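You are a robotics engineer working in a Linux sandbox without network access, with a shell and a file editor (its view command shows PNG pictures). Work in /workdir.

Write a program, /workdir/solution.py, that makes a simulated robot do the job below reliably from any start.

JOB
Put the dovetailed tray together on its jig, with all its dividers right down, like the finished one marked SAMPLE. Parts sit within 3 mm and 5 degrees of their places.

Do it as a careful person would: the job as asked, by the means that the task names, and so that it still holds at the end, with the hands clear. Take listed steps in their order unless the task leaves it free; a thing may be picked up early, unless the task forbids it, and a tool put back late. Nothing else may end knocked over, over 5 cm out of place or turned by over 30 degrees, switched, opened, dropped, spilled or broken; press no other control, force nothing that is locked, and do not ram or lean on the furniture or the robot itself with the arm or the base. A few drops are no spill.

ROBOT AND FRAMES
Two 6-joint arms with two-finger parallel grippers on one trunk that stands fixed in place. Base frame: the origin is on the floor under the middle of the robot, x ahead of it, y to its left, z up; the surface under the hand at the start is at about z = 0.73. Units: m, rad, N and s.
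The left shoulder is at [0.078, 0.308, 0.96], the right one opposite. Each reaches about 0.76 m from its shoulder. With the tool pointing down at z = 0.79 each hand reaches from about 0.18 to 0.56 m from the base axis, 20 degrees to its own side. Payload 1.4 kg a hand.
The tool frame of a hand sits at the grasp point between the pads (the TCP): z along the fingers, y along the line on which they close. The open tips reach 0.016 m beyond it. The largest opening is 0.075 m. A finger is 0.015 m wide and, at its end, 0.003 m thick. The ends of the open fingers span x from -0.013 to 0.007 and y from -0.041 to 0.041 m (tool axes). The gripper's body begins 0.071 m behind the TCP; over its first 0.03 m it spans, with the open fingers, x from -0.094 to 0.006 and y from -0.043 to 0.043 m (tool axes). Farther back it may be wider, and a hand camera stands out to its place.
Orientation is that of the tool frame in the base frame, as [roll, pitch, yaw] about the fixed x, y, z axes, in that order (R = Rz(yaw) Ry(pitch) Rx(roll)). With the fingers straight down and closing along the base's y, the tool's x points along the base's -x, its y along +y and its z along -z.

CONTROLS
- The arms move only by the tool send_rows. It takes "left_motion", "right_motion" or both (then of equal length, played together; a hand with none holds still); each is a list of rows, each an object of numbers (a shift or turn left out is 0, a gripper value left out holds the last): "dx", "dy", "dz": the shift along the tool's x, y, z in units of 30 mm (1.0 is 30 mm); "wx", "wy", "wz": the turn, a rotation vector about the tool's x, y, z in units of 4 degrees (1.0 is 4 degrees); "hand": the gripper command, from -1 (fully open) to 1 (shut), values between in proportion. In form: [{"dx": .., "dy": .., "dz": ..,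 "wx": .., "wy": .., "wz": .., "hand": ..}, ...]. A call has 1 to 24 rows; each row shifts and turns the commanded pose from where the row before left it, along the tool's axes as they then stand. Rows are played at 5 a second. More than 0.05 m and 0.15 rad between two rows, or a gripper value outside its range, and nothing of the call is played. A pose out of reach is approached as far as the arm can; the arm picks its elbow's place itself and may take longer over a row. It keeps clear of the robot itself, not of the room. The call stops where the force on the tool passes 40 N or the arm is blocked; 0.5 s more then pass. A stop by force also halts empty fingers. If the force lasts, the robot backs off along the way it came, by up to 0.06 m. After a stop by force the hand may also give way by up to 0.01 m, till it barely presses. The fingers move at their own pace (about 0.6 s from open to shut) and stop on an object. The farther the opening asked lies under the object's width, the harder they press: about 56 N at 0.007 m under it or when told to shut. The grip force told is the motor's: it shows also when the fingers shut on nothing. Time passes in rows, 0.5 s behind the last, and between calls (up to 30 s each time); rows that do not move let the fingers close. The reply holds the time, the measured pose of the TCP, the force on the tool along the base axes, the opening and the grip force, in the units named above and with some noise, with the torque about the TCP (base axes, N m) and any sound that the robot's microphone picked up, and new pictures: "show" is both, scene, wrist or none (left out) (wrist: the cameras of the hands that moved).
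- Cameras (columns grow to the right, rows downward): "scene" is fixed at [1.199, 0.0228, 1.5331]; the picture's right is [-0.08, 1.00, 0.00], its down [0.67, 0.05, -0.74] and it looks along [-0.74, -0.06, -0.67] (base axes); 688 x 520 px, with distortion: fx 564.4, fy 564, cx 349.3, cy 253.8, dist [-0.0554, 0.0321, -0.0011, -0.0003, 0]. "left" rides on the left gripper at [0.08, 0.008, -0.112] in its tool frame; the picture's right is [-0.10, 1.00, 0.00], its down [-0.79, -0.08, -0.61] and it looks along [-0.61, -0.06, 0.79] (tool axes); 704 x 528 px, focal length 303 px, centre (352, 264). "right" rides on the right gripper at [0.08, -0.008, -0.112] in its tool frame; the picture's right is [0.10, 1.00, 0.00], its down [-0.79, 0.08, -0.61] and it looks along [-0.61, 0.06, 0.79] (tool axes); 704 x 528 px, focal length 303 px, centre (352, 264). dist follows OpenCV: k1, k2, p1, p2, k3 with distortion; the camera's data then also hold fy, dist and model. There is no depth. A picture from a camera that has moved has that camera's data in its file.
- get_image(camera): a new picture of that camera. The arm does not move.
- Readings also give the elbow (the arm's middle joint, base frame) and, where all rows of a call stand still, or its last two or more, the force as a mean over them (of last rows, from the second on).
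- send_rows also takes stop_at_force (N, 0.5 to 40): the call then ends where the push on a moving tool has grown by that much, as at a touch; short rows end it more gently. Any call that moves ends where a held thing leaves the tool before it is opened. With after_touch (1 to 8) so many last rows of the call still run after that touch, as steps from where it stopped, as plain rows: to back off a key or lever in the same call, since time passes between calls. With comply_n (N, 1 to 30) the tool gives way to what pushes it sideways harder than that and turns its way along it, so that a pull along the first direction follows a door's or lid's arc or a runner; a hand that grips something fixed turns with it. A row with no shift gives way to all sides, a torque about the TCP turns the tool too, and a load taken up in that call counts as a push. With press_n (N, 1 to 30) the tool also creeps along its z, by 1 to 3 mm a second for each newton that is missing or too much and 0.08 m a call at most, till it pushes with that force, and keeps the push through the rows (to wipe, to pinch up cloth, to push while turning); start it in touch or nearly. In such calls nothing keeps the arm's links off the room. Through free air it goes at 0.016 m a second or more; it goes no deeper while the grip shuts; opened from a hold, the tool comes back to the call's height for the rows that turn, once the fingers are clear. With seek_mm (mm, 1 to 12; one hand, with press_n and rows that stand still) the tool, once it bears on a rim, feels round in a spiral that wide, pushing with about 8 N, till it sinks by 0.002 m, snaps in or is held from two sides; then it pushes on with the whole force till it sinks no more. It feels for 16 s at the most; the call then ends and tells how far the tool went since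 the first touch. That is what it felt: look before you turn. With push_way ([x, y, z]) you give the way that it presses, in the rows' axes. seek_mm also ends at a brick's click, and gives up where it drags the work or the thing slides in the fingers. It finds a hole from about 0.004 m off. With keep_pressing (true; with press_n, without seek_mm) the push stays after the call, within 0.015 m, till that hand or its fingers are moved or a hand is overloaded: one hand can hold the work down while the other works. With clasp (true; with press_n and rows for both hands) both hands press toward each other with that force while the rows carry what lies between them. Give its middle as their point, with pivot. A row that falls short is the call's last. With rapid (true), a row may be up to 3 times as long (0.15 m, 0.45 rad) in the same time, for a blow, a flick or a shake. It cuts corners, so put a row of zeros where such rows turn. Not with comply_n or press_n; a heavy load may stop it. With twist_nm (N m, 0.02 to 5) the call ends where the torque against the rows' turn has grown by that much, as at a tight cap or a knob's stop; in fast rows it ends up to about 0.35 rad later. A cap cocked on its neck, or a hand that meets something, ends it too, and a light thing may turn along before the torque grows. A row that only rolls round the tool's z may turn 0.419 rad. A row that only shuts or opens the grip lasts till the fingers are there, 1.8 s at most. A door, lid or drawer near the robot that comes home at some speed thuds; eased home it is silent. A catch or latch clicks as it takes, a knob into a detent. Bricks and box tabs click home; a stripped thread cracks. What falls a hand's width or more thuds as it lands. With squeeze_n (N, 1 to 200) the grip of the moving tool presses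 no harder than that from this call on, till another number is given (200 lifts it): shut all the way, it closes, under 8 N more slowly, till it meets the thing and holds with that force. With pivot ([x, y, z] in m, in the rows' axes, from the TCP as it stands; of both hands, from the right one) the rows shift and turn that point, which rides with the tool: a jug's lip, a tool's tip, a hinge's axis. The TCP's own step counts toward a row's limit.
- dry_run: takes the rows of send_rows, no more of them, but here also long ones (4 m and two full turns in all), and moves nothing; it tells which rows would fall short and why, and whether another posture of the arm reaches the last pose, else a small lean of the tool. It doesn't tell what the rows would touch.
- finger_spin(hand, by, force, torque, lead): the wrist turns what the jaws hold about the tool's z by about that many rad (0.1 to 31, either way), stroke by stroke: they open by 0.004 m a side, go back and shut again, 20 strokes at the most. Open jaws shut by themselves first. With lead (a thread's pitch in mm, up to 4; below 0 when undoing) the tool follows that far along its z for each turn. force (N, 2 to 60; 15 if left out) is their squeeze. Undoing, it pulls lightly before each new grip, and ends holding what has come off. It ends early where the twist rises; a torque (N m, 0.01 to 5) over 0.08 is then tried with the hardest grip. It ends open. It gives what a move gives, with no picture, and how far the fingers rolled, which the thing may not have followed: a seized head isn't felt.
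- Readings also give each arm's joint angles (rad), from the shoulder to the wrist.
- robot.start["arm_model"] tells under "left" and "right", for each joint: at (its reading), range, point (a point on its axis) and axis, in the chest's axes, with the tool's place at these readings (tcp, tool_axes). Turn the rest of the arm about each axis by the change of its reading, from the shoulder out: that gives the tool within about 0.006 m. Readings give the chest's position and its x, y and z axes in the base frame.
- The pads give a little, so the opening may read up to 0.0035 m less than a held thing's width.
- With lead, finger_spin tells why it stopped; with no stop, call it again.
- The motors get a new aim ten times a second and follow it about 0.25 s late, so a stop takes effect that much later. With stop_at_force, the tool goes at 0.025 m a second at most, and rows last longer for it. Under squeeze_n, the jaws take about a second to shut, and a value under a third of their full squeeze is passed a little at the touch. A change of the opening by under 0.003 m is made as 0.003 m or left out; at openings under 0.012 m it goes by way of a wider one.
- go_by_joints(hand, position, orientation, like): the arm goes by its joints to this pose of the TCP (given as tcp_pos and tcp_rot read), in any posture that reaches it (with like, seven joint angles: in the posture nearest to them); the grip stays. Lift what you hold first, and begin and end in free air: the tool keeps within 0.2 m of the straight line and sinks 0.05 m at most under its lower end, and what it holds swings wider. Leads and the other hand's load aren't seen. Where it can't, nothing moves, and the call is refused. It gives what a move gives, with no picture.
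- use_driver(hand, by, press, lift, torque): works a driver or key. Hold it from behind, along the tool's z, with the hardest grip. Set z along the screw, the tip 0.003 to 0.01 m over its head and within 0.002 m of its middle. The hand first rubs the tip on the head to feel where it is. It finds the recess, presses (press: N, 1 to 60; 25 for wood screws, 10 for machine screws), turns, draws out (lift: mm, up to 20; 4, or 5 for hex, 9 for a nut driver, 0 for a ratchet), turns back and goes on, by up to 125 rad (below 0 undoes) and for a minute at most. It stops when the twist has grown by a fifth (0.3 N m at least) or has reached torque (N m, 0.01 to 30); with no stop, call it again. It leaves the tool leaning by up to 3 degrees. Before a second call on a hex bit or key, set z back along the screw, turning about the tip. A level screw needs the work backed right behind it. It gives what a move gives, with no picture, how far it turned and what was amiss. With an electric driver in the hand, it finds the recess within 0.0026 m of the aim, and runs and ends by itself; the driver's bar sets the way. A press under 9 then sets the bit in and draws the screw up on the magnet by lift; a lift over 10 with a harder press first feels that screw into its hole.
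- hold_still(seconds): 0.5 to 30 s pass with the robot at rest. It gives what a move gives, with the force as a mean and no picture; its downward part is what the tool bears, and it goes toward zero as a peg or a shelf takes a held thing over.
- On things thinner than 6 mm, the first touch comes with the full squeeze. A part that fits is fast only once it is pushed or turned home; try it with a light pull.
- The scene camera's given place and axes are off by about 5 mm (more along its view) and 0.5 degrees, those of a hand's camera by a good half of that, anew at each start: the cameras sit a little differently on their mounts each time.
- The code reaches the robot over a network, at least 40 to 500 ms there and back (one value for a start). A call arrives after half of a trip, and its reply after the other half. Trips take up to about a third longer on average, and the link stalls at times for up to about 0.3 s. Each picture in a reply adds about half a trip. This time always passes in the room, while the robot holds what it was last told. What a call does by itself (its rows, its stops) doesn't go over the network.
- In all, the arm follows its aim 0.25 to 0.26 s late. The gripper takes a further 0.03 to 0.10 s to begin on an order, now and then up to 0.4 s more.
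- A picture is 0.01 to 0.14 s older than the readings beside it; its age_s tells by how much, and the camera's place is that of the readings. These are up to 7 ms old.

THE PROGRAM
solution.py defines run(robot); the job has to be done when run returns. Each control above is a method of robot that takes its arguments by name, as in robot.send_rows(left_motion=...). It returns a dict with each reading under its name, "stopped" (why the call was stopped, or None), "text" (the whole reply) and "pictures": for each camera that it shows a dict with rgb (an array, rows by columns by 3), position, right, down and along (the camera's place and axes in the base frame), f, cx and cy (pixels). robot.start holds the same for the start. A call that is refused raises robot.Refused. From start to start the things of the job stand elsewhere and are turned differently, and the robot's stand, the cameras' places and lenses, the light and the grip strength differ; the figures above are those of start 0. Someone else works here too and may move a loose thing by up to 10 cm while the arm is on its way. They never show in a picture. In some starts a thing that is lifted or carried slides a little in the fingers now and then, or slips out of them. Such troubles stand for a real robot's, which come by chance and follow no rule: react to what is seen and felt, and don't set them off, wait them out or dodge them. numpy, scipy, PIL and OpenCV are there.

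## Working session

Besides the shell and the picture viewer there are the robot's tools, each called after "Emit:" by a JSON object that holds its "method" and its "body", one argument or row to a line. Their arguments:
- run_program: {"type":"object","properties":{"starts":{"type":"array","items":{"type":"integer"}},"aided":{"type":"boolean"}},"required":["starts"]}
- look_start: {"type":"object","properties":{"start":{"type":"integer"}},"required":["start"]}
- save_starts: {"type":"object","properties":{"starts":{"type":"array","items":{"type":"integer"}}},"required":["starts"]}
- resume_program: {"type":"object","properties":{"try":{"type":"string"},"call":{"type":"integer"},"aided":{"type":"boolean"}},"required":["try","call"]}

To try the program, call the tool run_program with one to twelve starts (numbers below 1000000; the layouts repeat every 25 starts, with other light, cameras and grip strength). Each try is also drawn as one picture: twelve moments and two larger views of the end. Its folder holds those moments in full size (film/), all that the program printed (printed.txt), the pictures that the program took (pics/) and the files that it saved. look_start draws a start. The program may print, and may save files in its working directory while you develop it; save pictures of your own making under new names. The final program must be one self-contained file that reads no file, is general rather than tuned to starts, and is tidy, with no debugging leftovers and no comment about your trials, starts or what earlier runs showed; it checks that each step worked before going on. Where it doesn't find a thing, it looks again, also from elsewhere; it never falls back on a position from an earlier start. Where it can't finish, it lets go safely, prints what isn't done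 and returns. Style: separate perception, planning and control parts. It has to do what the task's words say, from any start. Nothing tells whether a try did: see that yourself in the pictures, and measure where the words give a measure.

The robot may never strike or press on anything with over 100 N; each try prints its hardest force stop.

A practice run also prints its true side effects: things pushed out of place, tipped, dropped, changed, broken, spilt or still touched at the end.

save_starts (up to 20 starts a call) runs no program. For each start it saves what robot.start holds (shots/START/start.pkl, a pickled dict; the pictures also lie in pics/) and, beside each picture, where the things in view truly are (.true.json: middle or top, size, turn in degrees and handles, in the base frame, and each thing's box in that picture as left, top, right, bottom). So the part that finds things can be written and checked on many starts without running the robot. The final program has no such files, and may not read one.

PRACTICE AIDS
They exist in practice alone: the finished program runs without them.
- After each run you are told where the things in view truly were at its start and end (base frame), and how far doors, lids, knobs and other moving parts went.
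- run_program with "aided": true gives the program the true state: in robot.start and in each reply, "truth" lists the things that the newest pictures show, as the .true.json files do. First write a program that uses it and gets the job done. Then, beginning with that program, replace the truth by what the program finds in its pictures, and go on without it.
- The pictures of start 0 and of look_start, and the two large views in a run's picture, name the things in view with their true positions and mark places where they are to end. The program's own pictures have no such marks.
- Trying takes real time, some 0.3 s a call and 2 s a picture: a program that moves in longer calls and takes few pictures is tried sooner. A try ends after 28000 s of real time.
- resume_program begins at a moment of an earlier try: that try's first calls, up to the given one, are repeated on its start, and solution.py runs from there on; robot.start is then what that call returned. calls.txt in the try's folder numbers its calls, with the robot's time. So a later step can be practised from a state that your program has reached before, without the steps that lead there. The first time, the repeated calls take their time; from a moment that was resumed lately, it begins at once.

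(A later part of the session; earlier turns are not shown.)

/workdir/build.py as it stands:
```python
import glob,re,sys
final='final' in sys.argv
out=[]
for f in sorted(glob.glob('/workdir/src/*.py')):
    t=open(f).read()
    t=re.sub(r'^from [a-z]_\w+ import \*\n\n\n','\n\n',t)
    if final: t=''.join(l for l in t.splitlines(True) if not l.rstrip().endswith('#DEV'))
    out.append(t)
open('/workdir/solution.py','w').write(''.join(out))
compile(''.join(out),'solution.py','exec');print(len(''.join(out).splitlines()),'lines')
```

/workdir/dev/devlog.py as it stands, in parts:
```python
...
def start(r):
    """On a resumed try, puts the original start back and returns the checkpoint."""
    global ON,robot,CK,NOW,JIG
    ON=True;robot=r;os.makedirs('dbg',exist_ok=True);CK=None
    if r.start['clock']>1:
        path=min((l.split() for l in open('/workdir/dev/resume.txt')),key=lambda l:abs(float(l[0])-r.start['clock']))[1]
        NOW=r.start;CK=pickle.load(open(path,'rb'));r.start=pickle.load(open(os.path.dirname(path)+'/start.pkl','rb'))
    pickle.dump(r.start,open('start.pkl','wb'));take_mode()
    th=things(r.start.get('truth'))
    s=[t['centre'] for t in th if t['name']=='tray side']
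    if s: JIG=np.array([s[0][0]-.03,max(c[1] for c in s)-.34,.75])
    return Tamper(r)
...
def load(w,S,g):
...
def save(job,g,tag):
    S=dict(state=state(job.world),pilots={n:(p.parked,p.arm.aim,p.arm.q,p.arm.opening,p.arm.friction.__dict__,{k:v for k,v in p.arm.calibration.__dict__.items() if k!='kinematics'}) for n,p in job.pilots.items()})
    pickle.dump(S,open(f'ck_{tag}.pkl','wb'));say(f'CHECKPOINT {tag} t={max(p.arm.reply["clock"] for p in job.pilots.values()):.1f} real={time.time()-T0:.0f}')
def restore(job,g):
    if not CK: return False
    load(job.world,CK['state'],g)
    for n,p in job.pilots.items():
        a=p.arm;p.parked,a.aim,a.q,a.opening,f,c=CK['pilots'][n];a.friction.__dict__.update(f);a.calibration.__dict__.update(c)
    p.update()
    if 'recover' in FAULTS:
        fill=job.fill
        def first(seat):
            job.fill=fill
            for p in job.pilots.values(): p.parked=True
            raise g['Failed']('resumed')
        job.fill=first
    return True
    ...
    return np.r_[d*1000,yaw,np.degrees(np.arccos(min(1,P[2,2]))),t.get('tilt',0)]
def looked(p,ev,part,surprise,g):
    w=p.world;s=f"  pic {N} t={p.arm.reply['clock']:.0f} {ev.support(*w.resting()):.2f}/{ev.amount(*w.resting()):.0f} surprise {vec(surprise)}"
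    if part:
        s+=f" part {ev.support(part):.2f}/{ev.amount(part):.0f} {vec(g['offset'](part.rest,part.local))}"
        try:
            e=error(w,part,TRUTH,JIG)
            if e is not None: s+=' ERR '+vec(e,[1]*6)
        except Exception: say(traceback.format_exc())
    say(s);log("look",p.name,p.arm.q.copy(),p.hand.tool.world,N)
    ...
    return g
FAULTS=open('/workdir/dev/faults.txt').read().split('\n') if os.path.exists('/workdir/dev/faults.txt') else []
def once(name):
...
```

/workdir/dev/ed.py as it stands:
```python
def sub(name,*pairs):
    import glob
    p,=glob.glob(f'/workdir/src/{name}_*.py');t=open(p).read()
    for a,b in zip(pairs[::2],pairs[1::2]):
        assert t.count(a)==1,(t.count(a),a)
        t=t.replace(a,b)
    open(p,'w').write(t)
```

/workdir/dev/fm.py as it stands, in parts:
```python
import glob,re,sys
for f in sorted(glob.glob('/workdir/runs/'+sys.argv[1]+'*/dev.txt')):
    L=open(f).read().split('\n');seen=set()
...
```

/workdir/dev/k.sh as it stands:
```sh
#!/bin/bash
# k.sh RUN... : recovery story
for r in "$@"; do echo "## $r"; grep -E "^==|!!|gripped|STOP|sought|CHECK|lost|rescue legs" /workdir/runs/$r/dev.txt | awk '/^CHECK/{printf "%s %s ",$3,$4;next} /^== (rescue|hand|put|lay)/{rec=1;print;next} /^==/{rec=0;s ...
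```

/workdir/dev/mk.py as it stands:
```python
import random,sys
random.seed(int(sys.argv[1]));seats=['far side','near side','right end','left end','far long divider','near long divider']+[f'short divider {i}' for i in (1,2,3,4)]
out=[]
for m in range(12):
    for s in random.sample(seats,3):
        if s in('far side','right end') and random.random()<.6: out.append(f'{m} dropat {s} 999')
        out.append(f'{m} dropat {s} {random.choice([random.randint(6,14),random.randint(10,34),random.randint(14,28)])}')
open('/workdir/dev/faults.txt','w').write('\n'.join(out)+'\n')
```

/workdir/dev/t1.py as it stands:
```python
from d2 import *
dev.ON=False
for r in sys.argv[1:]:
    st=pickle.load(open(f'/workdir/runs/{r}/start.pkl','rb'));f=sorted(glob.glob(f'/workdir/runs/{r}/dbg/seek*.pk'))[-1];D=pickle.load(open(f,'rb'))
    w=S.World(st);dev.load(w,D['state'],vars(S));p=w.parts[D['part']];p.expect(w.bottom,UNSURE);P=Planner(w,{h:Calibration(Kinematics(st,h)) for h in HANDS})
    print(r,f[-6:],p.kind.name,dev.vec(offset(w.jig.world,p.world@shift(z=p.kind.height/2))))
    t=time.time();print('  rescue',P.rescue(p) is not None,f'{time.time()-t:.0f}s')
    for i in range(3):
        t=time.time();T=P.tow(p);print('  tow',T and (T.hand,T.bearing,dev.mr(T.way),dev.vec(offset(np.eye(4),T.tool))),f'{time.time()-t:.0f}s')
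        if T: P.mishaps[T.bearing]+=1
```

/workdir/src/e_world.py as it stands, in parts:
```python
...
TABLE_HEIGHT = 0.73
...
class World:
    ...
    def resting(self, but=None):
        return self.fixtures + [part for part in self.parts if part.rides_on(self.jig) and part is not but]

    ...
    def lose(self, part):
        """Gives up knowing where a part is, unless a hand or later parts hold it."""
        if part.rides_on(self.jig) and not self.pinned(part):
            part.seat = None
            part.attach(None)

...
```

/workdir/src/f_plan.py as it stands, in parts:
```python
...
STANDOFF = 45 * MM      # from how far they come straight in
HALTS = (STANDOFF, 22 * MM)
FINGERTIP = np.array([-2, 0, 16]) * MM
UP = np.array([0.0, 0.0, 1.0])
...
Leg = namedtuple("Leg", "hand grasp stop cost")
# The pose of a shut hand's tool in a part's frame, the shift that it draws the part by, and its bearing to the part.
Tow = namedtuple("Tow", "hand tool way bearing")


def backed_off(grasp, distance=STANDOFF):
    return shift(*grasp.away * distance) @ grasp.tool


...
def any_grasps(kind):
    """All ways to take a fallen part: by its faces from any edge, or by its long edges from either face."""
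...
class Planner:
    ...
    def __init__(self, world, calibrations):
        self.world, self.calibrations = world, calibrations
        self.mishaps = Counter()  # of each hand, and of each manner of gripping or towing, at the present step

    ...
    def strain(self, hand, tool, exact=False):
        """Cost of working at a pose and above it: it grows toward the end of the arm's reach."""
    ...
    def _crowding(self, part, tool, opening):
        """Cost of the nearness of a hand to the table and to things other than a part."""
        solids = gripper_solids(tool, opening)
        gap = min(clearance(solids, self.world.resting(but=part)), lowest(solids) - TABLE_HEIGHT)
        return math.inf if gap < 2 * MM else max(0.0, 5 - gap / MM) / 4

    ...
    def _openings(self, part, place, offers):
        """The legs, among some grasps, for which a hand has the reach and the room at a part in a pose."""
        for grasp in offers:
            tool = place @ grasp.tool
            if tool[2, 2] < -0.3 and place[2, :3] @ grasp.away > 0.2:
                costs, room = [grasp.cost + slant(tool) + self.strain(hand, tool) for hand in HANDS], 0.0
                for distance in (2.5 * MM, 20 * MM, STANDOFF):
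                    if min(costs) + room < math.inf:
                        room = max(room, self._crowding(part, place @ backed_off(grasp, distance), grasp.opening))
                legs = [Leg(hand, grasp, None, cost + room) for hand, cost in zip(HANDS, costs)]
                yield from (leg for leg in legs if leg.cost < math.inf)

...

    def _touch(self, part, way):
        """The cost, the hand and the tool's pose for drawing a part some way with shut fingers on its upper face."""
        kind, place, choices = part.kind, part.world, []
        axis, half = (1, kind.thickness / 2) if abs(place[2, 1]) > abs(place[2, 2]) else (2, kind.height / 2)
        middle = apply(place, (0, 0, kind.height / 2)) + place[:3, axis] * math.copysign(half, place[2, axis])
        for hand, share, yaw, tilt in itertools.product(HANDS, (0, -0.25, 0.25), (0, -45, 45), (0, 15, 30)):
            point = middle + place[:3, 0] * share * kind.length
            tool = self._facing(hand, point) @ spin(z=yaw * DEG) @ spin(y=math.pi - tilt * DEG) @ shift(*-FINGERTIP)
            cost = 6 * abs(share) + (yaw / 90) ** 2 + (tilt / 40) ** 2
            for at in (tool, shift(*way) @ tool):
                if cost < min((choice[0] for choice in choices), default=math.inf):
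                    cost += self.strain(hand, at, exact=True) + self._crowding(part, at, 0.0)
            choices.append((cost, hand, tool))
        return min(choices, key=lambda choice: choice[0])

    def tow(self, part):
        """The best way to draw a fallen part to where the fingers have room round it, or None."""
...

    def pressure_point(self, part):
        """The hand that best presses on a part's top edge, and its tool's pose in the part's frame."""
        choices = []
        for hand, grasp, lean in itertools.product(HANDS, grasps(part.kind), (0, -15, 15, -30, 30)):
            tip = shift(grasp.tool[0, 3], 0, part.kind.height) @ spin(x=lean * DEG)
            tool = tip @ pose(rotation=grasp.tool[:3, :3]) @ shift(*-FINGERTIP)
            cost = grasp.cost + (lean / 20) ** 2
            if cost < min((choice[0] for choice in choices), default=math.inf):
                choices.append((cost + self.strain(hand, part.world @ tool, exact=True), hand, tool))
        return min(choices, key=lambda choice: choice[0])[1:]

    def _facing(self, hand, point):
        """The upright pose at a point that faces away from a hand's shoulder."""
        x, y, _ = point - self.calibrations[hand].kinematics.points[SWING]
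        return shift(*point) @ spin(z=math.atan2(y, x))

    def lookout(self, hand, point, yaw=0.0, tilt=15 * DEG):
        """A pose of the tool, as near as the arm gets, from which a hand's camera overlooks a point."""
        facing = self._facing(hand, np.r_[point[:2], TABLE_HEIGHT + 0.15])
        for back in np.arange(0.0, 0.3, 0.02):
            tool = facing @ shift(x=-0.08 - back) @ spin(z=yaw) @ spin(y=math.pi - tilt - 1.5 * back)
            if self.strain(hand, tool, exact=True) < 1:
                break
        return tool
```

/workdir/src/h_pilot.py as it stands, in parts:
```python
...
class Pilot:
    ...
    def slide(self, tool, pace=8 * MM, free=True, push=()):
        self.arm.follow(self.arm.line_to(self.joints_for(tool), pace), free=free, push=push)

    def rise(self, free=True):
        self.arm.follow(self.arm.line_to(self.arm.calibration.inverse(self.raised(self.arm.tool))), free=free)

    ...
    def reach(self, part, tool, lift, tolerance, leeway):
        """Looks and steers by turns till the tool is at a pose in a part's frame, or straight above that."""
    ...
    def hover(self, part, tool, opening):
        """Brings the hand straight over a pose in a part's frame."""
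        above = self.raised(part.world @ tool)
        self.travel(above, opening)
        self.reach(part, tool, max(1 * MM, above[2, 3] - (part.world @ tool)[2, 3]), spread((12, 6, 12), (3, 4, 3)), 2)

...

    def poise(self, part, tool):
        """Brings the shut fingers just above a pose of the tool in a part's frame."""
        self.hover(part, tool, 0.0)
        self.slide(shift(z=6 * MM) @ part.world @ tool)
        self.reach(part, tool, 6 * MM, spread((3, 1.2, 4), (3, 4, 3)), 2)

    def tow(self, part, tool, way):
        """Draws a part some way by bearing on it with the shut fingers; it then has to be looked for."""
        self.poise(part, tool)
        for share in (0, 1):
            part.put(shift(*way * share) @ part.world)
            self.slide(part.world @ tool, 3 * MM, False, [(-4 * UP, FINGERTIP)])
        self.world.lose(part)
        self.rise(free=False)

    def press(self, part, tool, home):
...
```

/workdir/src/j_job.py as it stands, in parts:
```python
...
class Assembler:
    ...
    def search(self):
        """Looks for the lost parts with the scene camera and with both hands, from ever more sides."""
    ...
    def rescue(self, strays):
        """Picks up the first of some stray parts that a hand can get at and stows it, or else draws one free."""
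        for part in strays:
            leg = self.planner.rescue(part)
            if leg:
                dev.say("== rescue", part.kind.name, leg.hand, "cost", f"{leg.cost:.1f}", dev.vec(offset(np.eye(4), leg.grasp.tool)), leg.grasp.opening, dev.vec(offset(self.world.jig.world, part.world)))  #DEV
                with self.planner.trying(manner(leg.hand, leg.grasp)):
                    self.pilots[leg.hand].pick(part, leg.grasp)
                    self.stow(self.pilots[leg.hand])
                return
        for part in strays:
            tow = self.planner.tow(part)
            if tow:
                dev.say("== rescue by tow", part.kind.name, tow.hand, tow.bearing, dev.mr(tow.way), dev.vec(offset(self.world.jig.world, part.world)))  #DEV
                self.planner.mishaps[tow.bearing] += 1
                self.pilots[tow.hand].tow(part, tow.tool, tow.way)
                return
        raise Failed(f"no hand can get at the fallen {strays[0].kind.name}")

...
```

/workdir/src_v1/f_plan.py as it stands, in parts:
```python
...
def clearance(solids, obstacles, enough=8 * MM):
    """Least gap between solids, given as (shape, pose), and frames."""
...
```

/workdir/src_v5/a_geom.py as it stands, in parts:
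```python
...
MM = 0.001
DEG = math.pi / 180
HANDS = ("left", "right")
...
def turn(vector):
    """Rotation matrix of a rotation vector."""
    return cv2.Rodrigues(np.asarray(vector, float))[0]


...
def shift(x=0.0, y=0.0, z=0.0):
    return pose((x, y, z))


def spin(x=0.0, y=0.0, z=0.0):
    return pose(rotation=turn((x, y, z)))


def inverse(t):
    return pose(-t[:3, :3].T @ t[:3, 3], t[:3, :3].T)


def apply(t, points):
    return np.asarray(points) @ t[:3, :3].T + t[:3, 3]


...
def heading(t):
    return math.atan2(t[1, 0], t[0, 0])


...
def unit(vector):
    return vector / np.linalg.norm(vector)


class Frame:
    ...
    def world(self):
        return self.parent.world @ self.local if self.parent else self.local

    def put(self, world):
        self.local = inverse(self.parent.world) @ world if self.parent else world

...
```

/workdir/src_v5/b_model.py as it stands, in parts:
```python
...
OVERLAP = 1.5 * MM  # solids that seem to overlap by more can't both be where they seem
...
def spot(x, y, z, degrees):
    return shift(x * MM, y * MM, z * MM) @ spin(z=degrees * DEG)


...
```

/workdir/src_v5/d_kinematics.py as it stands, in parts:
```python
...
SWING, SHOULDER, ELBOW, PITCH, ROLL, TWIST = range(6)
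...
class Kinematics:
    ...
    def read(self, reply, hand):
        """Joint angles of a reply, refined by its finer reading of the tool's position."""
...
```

```bash
cd /workdir/dev; python - <<'E'
from ed import sub
s=open('/workdir/src/f_plan.py').read()
a=s.index('    def _touch(self, part, way):');b=s.index('    def pressure_point(')
s=s[:a]+'''    def _shover(self, part, point, way):
        """The cost, the hand and the tool's pose for shut fingers that go some way from a point beside a part."""
        choices = []
        for depth, tilt, yaw, hand in itertools.product((8, 3, 0), (10, 25, -5), range(0, 360, 45), HANDS):
            tool = shift(*point - depth * MM * UP) @ spin(z=heading(part.world) + yaw * DEG)
            tool = tool @ spin(y=math.pi - tilt * DEG) @ shift(*-FINGERTIP)
            cost = (8 - depth) / 4 + abs(tilt - 10) / 30 + 1 + tool[0, 0] + (yaw % 180 > 0) / 2
            for at in (shift(*way * share) @ tool for share in (0, 1, 1 / 3, 2 / 3)):
                if cost < min((choice[0] for choice in choices), default=math.inf):
                    cost += (self.strain(hand, at, exact=True) + self._crowding(part, at, 0.0)) / 2
            choices.append((cost, hand, tool))
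        return min(choices, key=lambda choice: choice[0])

    def _runs(self, part, direction):
        """The distances that a fallen part can slide in a direction, each with the cost of then gripping it."""
        offers, others = [grasp for grasp in any_grasps(part.kind) if grasp.cost < 3], self.world.resting(but=part)
        for mm in range(5, 81, 5):
            place = shift(*direction * mm * MM) @ part.world
            if clearance([(part.shape, shift(z=OVERLAP) @ place)], others) < -OVERLAP:
                return
            if mm % 20 == 0:
                costs = [leg.cost + mm / 30 for leg in self._openings(part, place, offers)]
                yield mm * MM, min(costs, default=10 - mm / 30)
                if costs:
                    return

    def shove(self, part):
        """The best way to push a fallen part to where the fingers have room round it, or None."""
        kind, place, choices = part.kind, part.world @ shift(z=part.kind.height / 2), []
        flank = (0, 0, kind.height / 2) if abs(place[2, 1]) > abs(place[2, 2]) else (0, kind.thickness / 2, 0)
        pushes = [(flank, 0)] + [((kind.length / 2, 0, 0), veer) for veer in (0, -35, 35)]
        for (face, veer), sign in itertools.product(pushes, (-1, 1)):
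            point = apply(place, sign * np.array(face))
            direction = turn(UP * veer * DEG) @ unit((place[:3, 3] - point) * (1, 1, 0))
            bearing = tuple(np.round(1.3 * direction))
            choices += [(cost + abs(veer) / 35 + 2 * self.mishaps[bearing], bearing, point, direction, distance)
                        for distance, cost in self._runs(part, direction)]
        for _, bearing, point, direction, distance in sorted(choices, key=lambda choice: choice[0]):
            way = direction * (distance + RUN_UP / 2)
            cost, hand, tool = self._shover(part, point - direction * RUN_UP, way)
            if cost < math.inf:
                return Shove(hand, inverse(part.world) @ tool, way, bearing)
        return None

'''+s[b:]
open('/workdir/src/f_plan.py','w').write(s)
sub('f','''# The pose of a shut hand's tool in a part's frame, the shift that it draws the part by, and its bearing to the part.
Tow = namedtuple("Tow", "hand tool way bearing")
''','''# The pose of a shut hand's tool in a part's frame, the shift that it makes from there, and its rough direction.
Shove = namedtuple("Shove", "hand tool way bearing")
''','gripping or towing','gripping or shoving','''HALTS = (''','''RUN_UP = 15 * MM        # from how far beside a part they begin to shove it
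HALTS = (''','''    def _facing(self, hand, point):
        """The upright pose at a point that faces away from a hand's shoulder."""
        x, y, _ = point - self.calibrations[hand].kinematics.points[SWING]
        return shift(*point) @ spin(z=math.atan2(y, x))

''','','''        facing = self._facing(hand, np.r_[point[:2], TABLE_HEIGHT + 0.15])
''','''        x, y, _ = point - self.calibrations[hand].kinematics.points[SWING]
        facing = shift(*point[:2], TABLE_HEIGHT + 0.15) @ spin(z=math.atan2(y, x))
''')
sub('h','''    def tow(self, part, tool, way):
        """Draws a part some way by bearing on it with the shut fingers; it then has to be looked for."""
        self.poise(part, tool)
        for share in (0, 1):
            part.put(shift(*way * share) @ part.world)
            self.slide(part.world @ tool, 3 * MM, False, [(-4 * UP, FINGERTIP)])
        self.world.lose(part)
        self.rise(free=False)
''','''    def shove(self, part, tool, way):
        """Pushes a part some way with the shut fingers; it then has to be looked for."""
        self.poise(part, tool, 15 * MM)
        start = part.world @ tool
        self.slide(start, 4 * MM, False)
        part.put(shift(*way) @ part.world)
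        self.world.lose(part)
        for travel in (way, way - unit(way) * RUN_UP):
            self.slide(shift(*travel) @ start, 4 * MM, False)
        self.rise(free=False)
''','''    def poise(self, part, tool):
        """Brings the shut fingers just above a pose of the tool in a part's frame."""
        self.hover(part, tool, 0.0)
        self.slide(shift(z=6 * MM) @ part.world @ tool)
        self.reach(part, tool, 6 * MM, spread''','''    def poise(self, part, tool, lift):
        """Brings the shut fingers a little above a pose of the tool in a part's frame."""
        self.hover(part, tool, 0.0)
        self.slide(shift(z=lift) @ part.world @ tool)
        self.reach(part, tool, lift, spread''','''        self.poise(part, tool)
''','''        self.poise(part, tool, 6 * MM)
''')
sub('j','''            tow = self.planner.tow(part)
            if tow:
                dev.say("== rescue by tow", part.kind.name, tow.hand, tow.bearing, dev.mr(tow.way),''','''            shove = self.planner.shove(part)
            if shove:
                dev.say("== rescue by shove", part.kind.name, shove.hand, dev.mr(shove.way),''','''[tow.bearing] += 1
                self.pilots[tow.hand].tow(part, tow.tool, tow.way)''','''[shove.bearing] += 1
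                self.pilots[shove.hand].shove(part, shove.tool, shove.way)''','or else draws one free','or else shoves one free')
E
cd ..; python build.py;python dev/lint.py; cd dev; sed -i 's/P.tow(/P.shove(/; s/T.hand,T.bearing,/T.hand,/; s/dev.vec(offset(np.eye(4),T.tool))/dev.vec(offset(w.jig.world,p.world@T.tool@shift(*FINGERTIP)))/' t1.py; python t1.py 023_start606 023_start607 023_start615 023_start617 023_start619; ./k.sh 025_start606 | grep -B3 -A3 -m2 "missed" | cut -c1-150
```

```text
2438 lines
undefined []
unused ['_']
foreign attrs ['COARSE', 'ENDS', 'HOVER', 'NOISE', 'PRIOR', 'RIPPLE', 'T']
long lines []
023_start606 169.pk short divider [3.9 -183.2 32.1 0.1 101.4 -148.7]
  rescue False 1s
  tow ('right', '[-47 0 0]', '[86.4 -183.2 29.2 0.0 155.0 -0.0]') 7s
  tow ('right', '[47 -0 0]', '[-78.6 -183.1 29.0 0.0 170.0 -0.0]') 7s
  tow ('right', '[-22 16 0]', '[83.7 -191.8 24.2 0.0 155.0 -0.0]') 7s
023_start607 186.pk short divider [12.6 -255.1 32.0 0.0 99.7 -149.8]
  rescue False 1s
  tow ('right', '[47 0 0]', '[-69.9 -255.1 29.0 0.0 170.0 -0.0]') 7s
  tow ('right', '[-47 -0 0]', '[95.1 -255.1 29.1 0.0 155.0 -0.0]') 7s
  tow ('right', '[-23 16 0]', '[92.4 -263.7 24.1 0.0 155.0 -0.0]') 7s
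023_start615 078.pk end [-130.8 -1.4 -13.2 71.1 -68.9 -67.3]
  rescue False 0s
  tow ('left', '[-16 22 0]', '[-119.5 -84.4 -13.2 120.0 123.9 -10.5]') 8s
  tow ('left', '[-15 -23 0]', '[-124.9 82.1 -16.2 -2.7 170.0 0.2]') 8s
  tow ('left', '[-16 22 0]', '[-119.5 -84.4 -13.2 120.0 123.9 -10.5]') 8s
023_start617 159.pk short divider [10.1 -138.0 22.3 67.9 -2.4 -3.3]
  rescue False 1s
  tow ('right', '[87 -6 0]', '[-72.2 -132.5 22.2 5.6 169.9 -0.5]') 3s
  tow ('right', '[87 -6 0]', '[-72.2 -132.5 22.2 5.6 169.9 -0.5]') 3s
  tow ('right', '[87 -6 0]', '[-72.2 -132.5 22.2 5.6 169.9 -0.5]') 2s
023_start619 141.pk short divider [3.4 -183.2 32.0 69.1 0.0 0.2]
  rescue False 1s
  tow ('right', '[-47 0 0]', '[85.9 -183.0 29.1 -0.2 155.0 0.0]') 6s
  tow ('right', '[47 -0 0]', '[-79.1 -183.4 28.9 -0.2 170.0 0.0]') 6s
  tow ('right', '[-22 16 0]', '[83.2 -191.6 24.1 -0.2 155.0 0.0]') 6s
    rescue legs tried 1
== rescue short divider right cost 2.8 [-5.8 12.0 20.0 -14.7 119.8 -119.8] 0.06 [-0.7 -164.2 25.5 73.0 0.0 -0.1]
  gripped 14.3 59.9
  !! trouble the fingers missed the part
  !! seek short divider 88.8/0.93 lead 14 [0.4 -9.2 31.3 -1.2 108.3 143.8]
  pic 205 sought ERR [-0.2 -0.3 0.5 -0.0 0.3 0.0]
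    rescue legs tried 1
== rescue short divider right cost 0.5 [5.8 -0.0 28.0 -178.7 0.0 21.9] 0.026000000000000002 [-0.8 -197.7 24.5 -0.3 0.4 180.0]
  gripped 11.0 60.1
  !! trouble the fingers missed the part
    rescue legs tried 2
== rescue short divider right cost 0.7 [45.8 -0.0 28.0 -178.7 0.0 21.9] 0.026000000000000002 [-1.2 -197.2 24.9 0.1 -1.7 -179.8]
  gripped 10.7 60.1
```

```bash
cd /workdir/dev; python - <<'E'
from ed import sub
sub('f','''                for distance in (2.5 * MM, 20 * MM, STANDOFF):
                    if min(costs) + room < math.inf:
                        room = max(room, self._crowding(part, place @ backed_off(grasp, distance), grasp.opening))
''','''                shut = part.kind.height if abs(grasp.away[1]) > 0.5 else part.kind.thickness
                for distance, opening in zip((2.5 * MM, 20 * MM, STANDOFF, 2.5 * MM), [grasp.opening] * 3 + [shut]):
                    if min(costs) + room < math.inf:
                        room = max(room, self._crowding(part, place @ backed_off(grasp, distance), opening))
''')
s=open('devlog.py').read()
s=s.replace("path=min((l.split() for l in open('/workdir/dev/resume.txt')),key=lambda l:abs(float(l[0])-r.start['clock']))[1]","_,path,*MORE[:]=min((l.split() for l in open('/workdir/dev/resume.txt')),key=lambda l:abs(float(l[0])-r.start['clock']))")
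s=s.replace("    load(job.world,CK['state'],g)\n","    load(job.world,(pickle.load(open(MORE[0],'rb')) if MORE else CK)['state'],g)\n")
s=s.replace("def looked(p,ev,part,surprise,g):\n","""MORE=[];NOW={'clock':0}
def looked(p,ev,part,surprise,g):
    for l in FAULTS:
        if l.startswith('limit ') and p.arm.reply['clock']>NOW['clock']+float(l[6:]): raise RuntimeError('dev limit')
""")
open('devlog.py','w').write(s)
import re
out=[]
for l in open('resume.txt'):
    t,ck=l.split()[:2];d=ck.rsplit('/',1)[0];txt=open(d+'/dev.txt').read().split('CHECKPOINT')[-1];n=int(re.search(r'pic (\d+) sought',txt)[1])
    out.append(f'{t} {ck} {d}/dbg/seek_{n:03d}.pk')
open('resume.txt','w').write('\n'.join(out)+'\n')
open('faults.txt','w').write('* recover\n* stop right end\n* stop short divider 2\n* stop short divider 3\n* limit 700\n')
E
ls $(cut -d' ' -f3 resume.txt); cd ..; python build.py; rm -rf dev/modes
```

```text
/workdir/runs/023_start606/dbg/seek_169.pk
/workdir/runs/023_start607/dbg/seek_186.pk
/workdir/runs/023_start615/dbg/seek_051.pk
/workdir/runs/023_start617/dbg/seek_159.pk
/workdir/runs/023_start619/dbg/seek_141.pk
2439 lines
```

Emit:
{"method": "resume_program", "body": {
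  "try": "023_start606",
  "call": 526,
  "aided": true
}}

```text
start 606: the program ran to its end; ended at 1046 s after 158 calls; force stops 0; side effects: none; picture: runs/027_start606/film.png
truly, at the start (base frame, m): tray side middle [0.51, 0.395, 0.78], turned 0.0 degrees; tray side middle [0.51, 0.345, 0.78], turned 0.0 degrees; tray end middle [0.48, -0.261, 0.784], turned -90.0 degrees; tray end middle [0.48, -0.306, 0.784], turned -90.0 degrees; long divider middle [0.51, 0.299, 0.78], turned 0.0 degrees; long divider middle [0.51, 0.255, 0.78], turned 0.0 degrees; short divider middle [0.48, -0.113, 0.78], turned 0.0 degrees; short divider middle [0.48, -0.149, 0.78], turned 0.0 degrees; short divider middle [0.48, -0.185, 0.78], turned 0.0 degrees; short divider middle [0.48, -0.221, 0.78], turned 0.0 degrees
truly, at the end (base frame, m): tray side middle [0.408, 0.055, 0.782], turned -90.0 degrees; tray side middle [0.551, 0.055, 0.782], turned 90.0 degrees; tray end middle [0.479, -0.049, 0.786], turned 90.0 degrees; tray end middle [0.479, 0.159, 0.786], turned -90.0 degrees; long divider middle [0.458, 0.055, 0.782], turned -90.0 degrees; long divider middle [0.501, 0.055, 0.782], turned -90.0 degrees; short divider middle [0.479, 0.075, 0.782], turned 0.0 degrees; short divider middle [0.48, -0.149, 0.78], turned 0.0 degrees; short divider middle [0.48, 0.115, 0.782], turned 0.0 degrees; short divider middle [0.48, -0.221, 0.78], turned 0.0 degrees; tray bottom middle [0.48, 0.055, 0.756], turned -90.0 degrees
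Trouble: resumed
Not done: short divider 3, short divider 4
```

Emit:
{"method": "resume_program", "body": {
  "try": "023_start615",
  "call": 162,
  "aided": true
}}

```text
start 615: the program ran to its end; ended at 690 s after 174 calls; force stops 0; side effects: none; picture: runs/028_start615/film.png
truly, at the start (base frame, m): tray side middle [0.51, 0.345, 0.78], turned 0.0 degrees; tray side middle [0.51, 0.295, 0.78], turned 0.0 degrees; tray end middle [0.48, -0.311, 0.784], turned -90.0 degrees; tray end middle [0.48, -0.356, 0.784], turned -90.0 degrees; long divider middle [0.51, 0.249, 0.78], turned 0.0 degrees; long divider middle [0.51, 0.205, 0.78], turned 0.0 degrees; short divider middle [0.48, -0.163, 0.78], turned 0.0 degrees; short divider middle [0.48, -0.199, 0.78], turned 0.0 degrees; short divider middle [0.48, -0.235, 0.78], turned 0.0 degrees; short divider middle [0.48, -0.271, 0.78], turned 0.0 degrees
truly, at the end (base frame, m): tray side middle [0.409, 0.005, 0.782], turned -90.0 degrees; tray side middle [0.551, 0.005, 0.782], turned 90.0 degrees; tray end middle [0.479, -0.099, 0.786], turned 90.0 degrees; tray end middle [0.48, -0.356, 0.784], turned -90.0 degrees; long divider middle [0.51, 0.249, 0.78], turned 0.0 degrees; long divider middle [0.51, 0.205, 0.78], turned 0.0 degrees; short divider middle [0.48, -0.163, 0.78], turned 0.0 degrees; short divider middle [0.48, -0.199, 0.78], turned 0.0 degrees; short divider middle [0.48, -0.235, 0.78], turned 0.0 degrees; short divider middle [0.48, -0.271, 0.78], turned 0.0 degrees
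Trouble: resumed
Not done: left end, far long divider, near long divider, short divider 1, short divider 2, short divider 3, short divider 4
```

```bash
cd /workdir; dev/k.sh 027_start606 028_start615 | cut -c1-140
```

```text
## 027_start606
t=0.0 real=0   !! trouble resumed
  !! seek short divider 142.1/0.94 lead 39 [-2.2 -0.1 -0.0 0.0 -0.6 -180.0]
  pic 3 sought ERR [0.0 -0.0 0.2 -0.0 69.0 68.0]
    rescue legs tried 0
== rescue by shove short divider right [-47 -0 0] [3.4 -163.7 25.3 68.2 -0.1 0.2]
  !! seek short divider 131.4/0.91 lead 40 [14.9 0.7 0.5 0.1 -1.6 179.8]
  pic 10 sought ERR [0.2 0.1 0.3 -0.0 69.3 68.0]
    rescue legs tried 4
== rescue short divider left cost 2.2 [53.3 -12.0 20.0 -89.5 -11.0 11.0] 0.06 [-28.7 -163.5 25.3 -0.0 -100.7 149.0]
  gripped 38.5 60.2
== hand over right cost 0.6 [2.9 -0.0 26.3 -178.7 0.0 21.9] [420.0 45.7 932.0 -0.0 -90.0 155.9]
  gripped 5.3 59.7
== put back right cost [0.0 -168.0 10.0 0.0 0.0 180.0]
t=971.6 real=250 == short divider 2 right cost 1.0
  !! landing again
## 028_start615
t=0.0 real=0   !! trouble resumed
  !! seek end 87.5/0.64 lead 27 [-0.3 -3.4 47.8 0.1 178.1 26.2]
  pic 3 sought ERR [-0.5 3.8 -0.8 -0.2 71.4 90.0]
  !! seek end 336.6/0.91 lead 68 [-0.5 0.0 46.7 -0.1 180.0 0.1]
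  pic 6 sought ERR [-0.3 -0.1 0.2 -0.1 88.0 90.0]
    rescue legs tried 0
== rescue by shove end left [-16 22 0] [-153.2 -3.4 -13.7 69.6 71.0 68.8]
  !! seek end 59.3/0.61 lead 10 [-20.2 16.7 54.6 9.7 176.0 -9.1]
  pic 15 sought ERR [7.9 14.6 4.2 -2.8 95.9 90.0]
  !! seek end 277.9/0.88 lead 52 [-13.4 0.2 61.9 0.7 179.0 -3.3]
  pic 18 sought ERR [0.0 -0.0 -0.9 -0.1 92.0 90.0]
    rescue legs tried 2
== rescue end right cost 5.7 [49.0 13.2 20.5 -0.0 127.3 -127.3] 0.06 [-158.0 9.6 -14.9 65.8 70.7 69.0]
  gripped 47.1 55.6
== hand over left cost 0.6 [2.9 -0.0 34.3 -178.7 0.0 21.9] [409.6 -15.8 930.0 20.5 76.4 132.3]
  gripped 13.3 56.4
== put back left cost [-10.0 0.0 12.0 0.0 0.0 120.0]
  !! moved [0.1 -0.1 0.2 -0.1 0.1 0.2]
t=609.8 real=333 == right end right cost 2.7
```

```bash
cd /workdir/dev; python - <<'E'
from ed import sub
sub('j','''                if part.parent:
                    break

''','''                if part.parent:
                    break
            else:
                part.put(self.world.jig.world @ next(self.sweep))

''','''        self.prepared = False
''','''        self.sweep = itertools.cycle(SWEEP)
        self.prepared = False
''','''

class Assembler:''','''SWEEP = [spot(x, y, 0, degrees) for degrees in (0, 90) for x in (0, -170) for y in (0, 260, -260)]


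class Assembler:''','''        """Looks for the lost parts with the scene camera and with both hands, from ever more sides."""''','''        """Looks for each lost part from ever more sides; one that isn't found is sought elsewhere the next time."""''')
E
python mk.py 77; echo '* limit 2600' >> faults.txt; rm -rf modes; cd ..; python build.py; python dev/lint.py; sed -n 8,13p src/j_job.py; df -h /workdir | tail -1
```

```text
2443 lines
undefined []
unused ['_']
foreign attrs ['COARSE', 'ENDS', 'HOVER', 'NOISE', 'PRIOR', 'RIPPLE', 'T']
long lines []
PATIENCE = 12  # attempts in a row that get the tray no further
SEATED = spread((2, 2.5, 2), (3.5, 1, 1))  # how far off a part may seem and still count as seated
SWEEP = [spot(x, y, 0, degrees) for degrees in (0, 90) for x in (0, -170) for y in (0, 260, -260)]


class Assembler:
/dev/vda        252G   11G   71G  13% /
```

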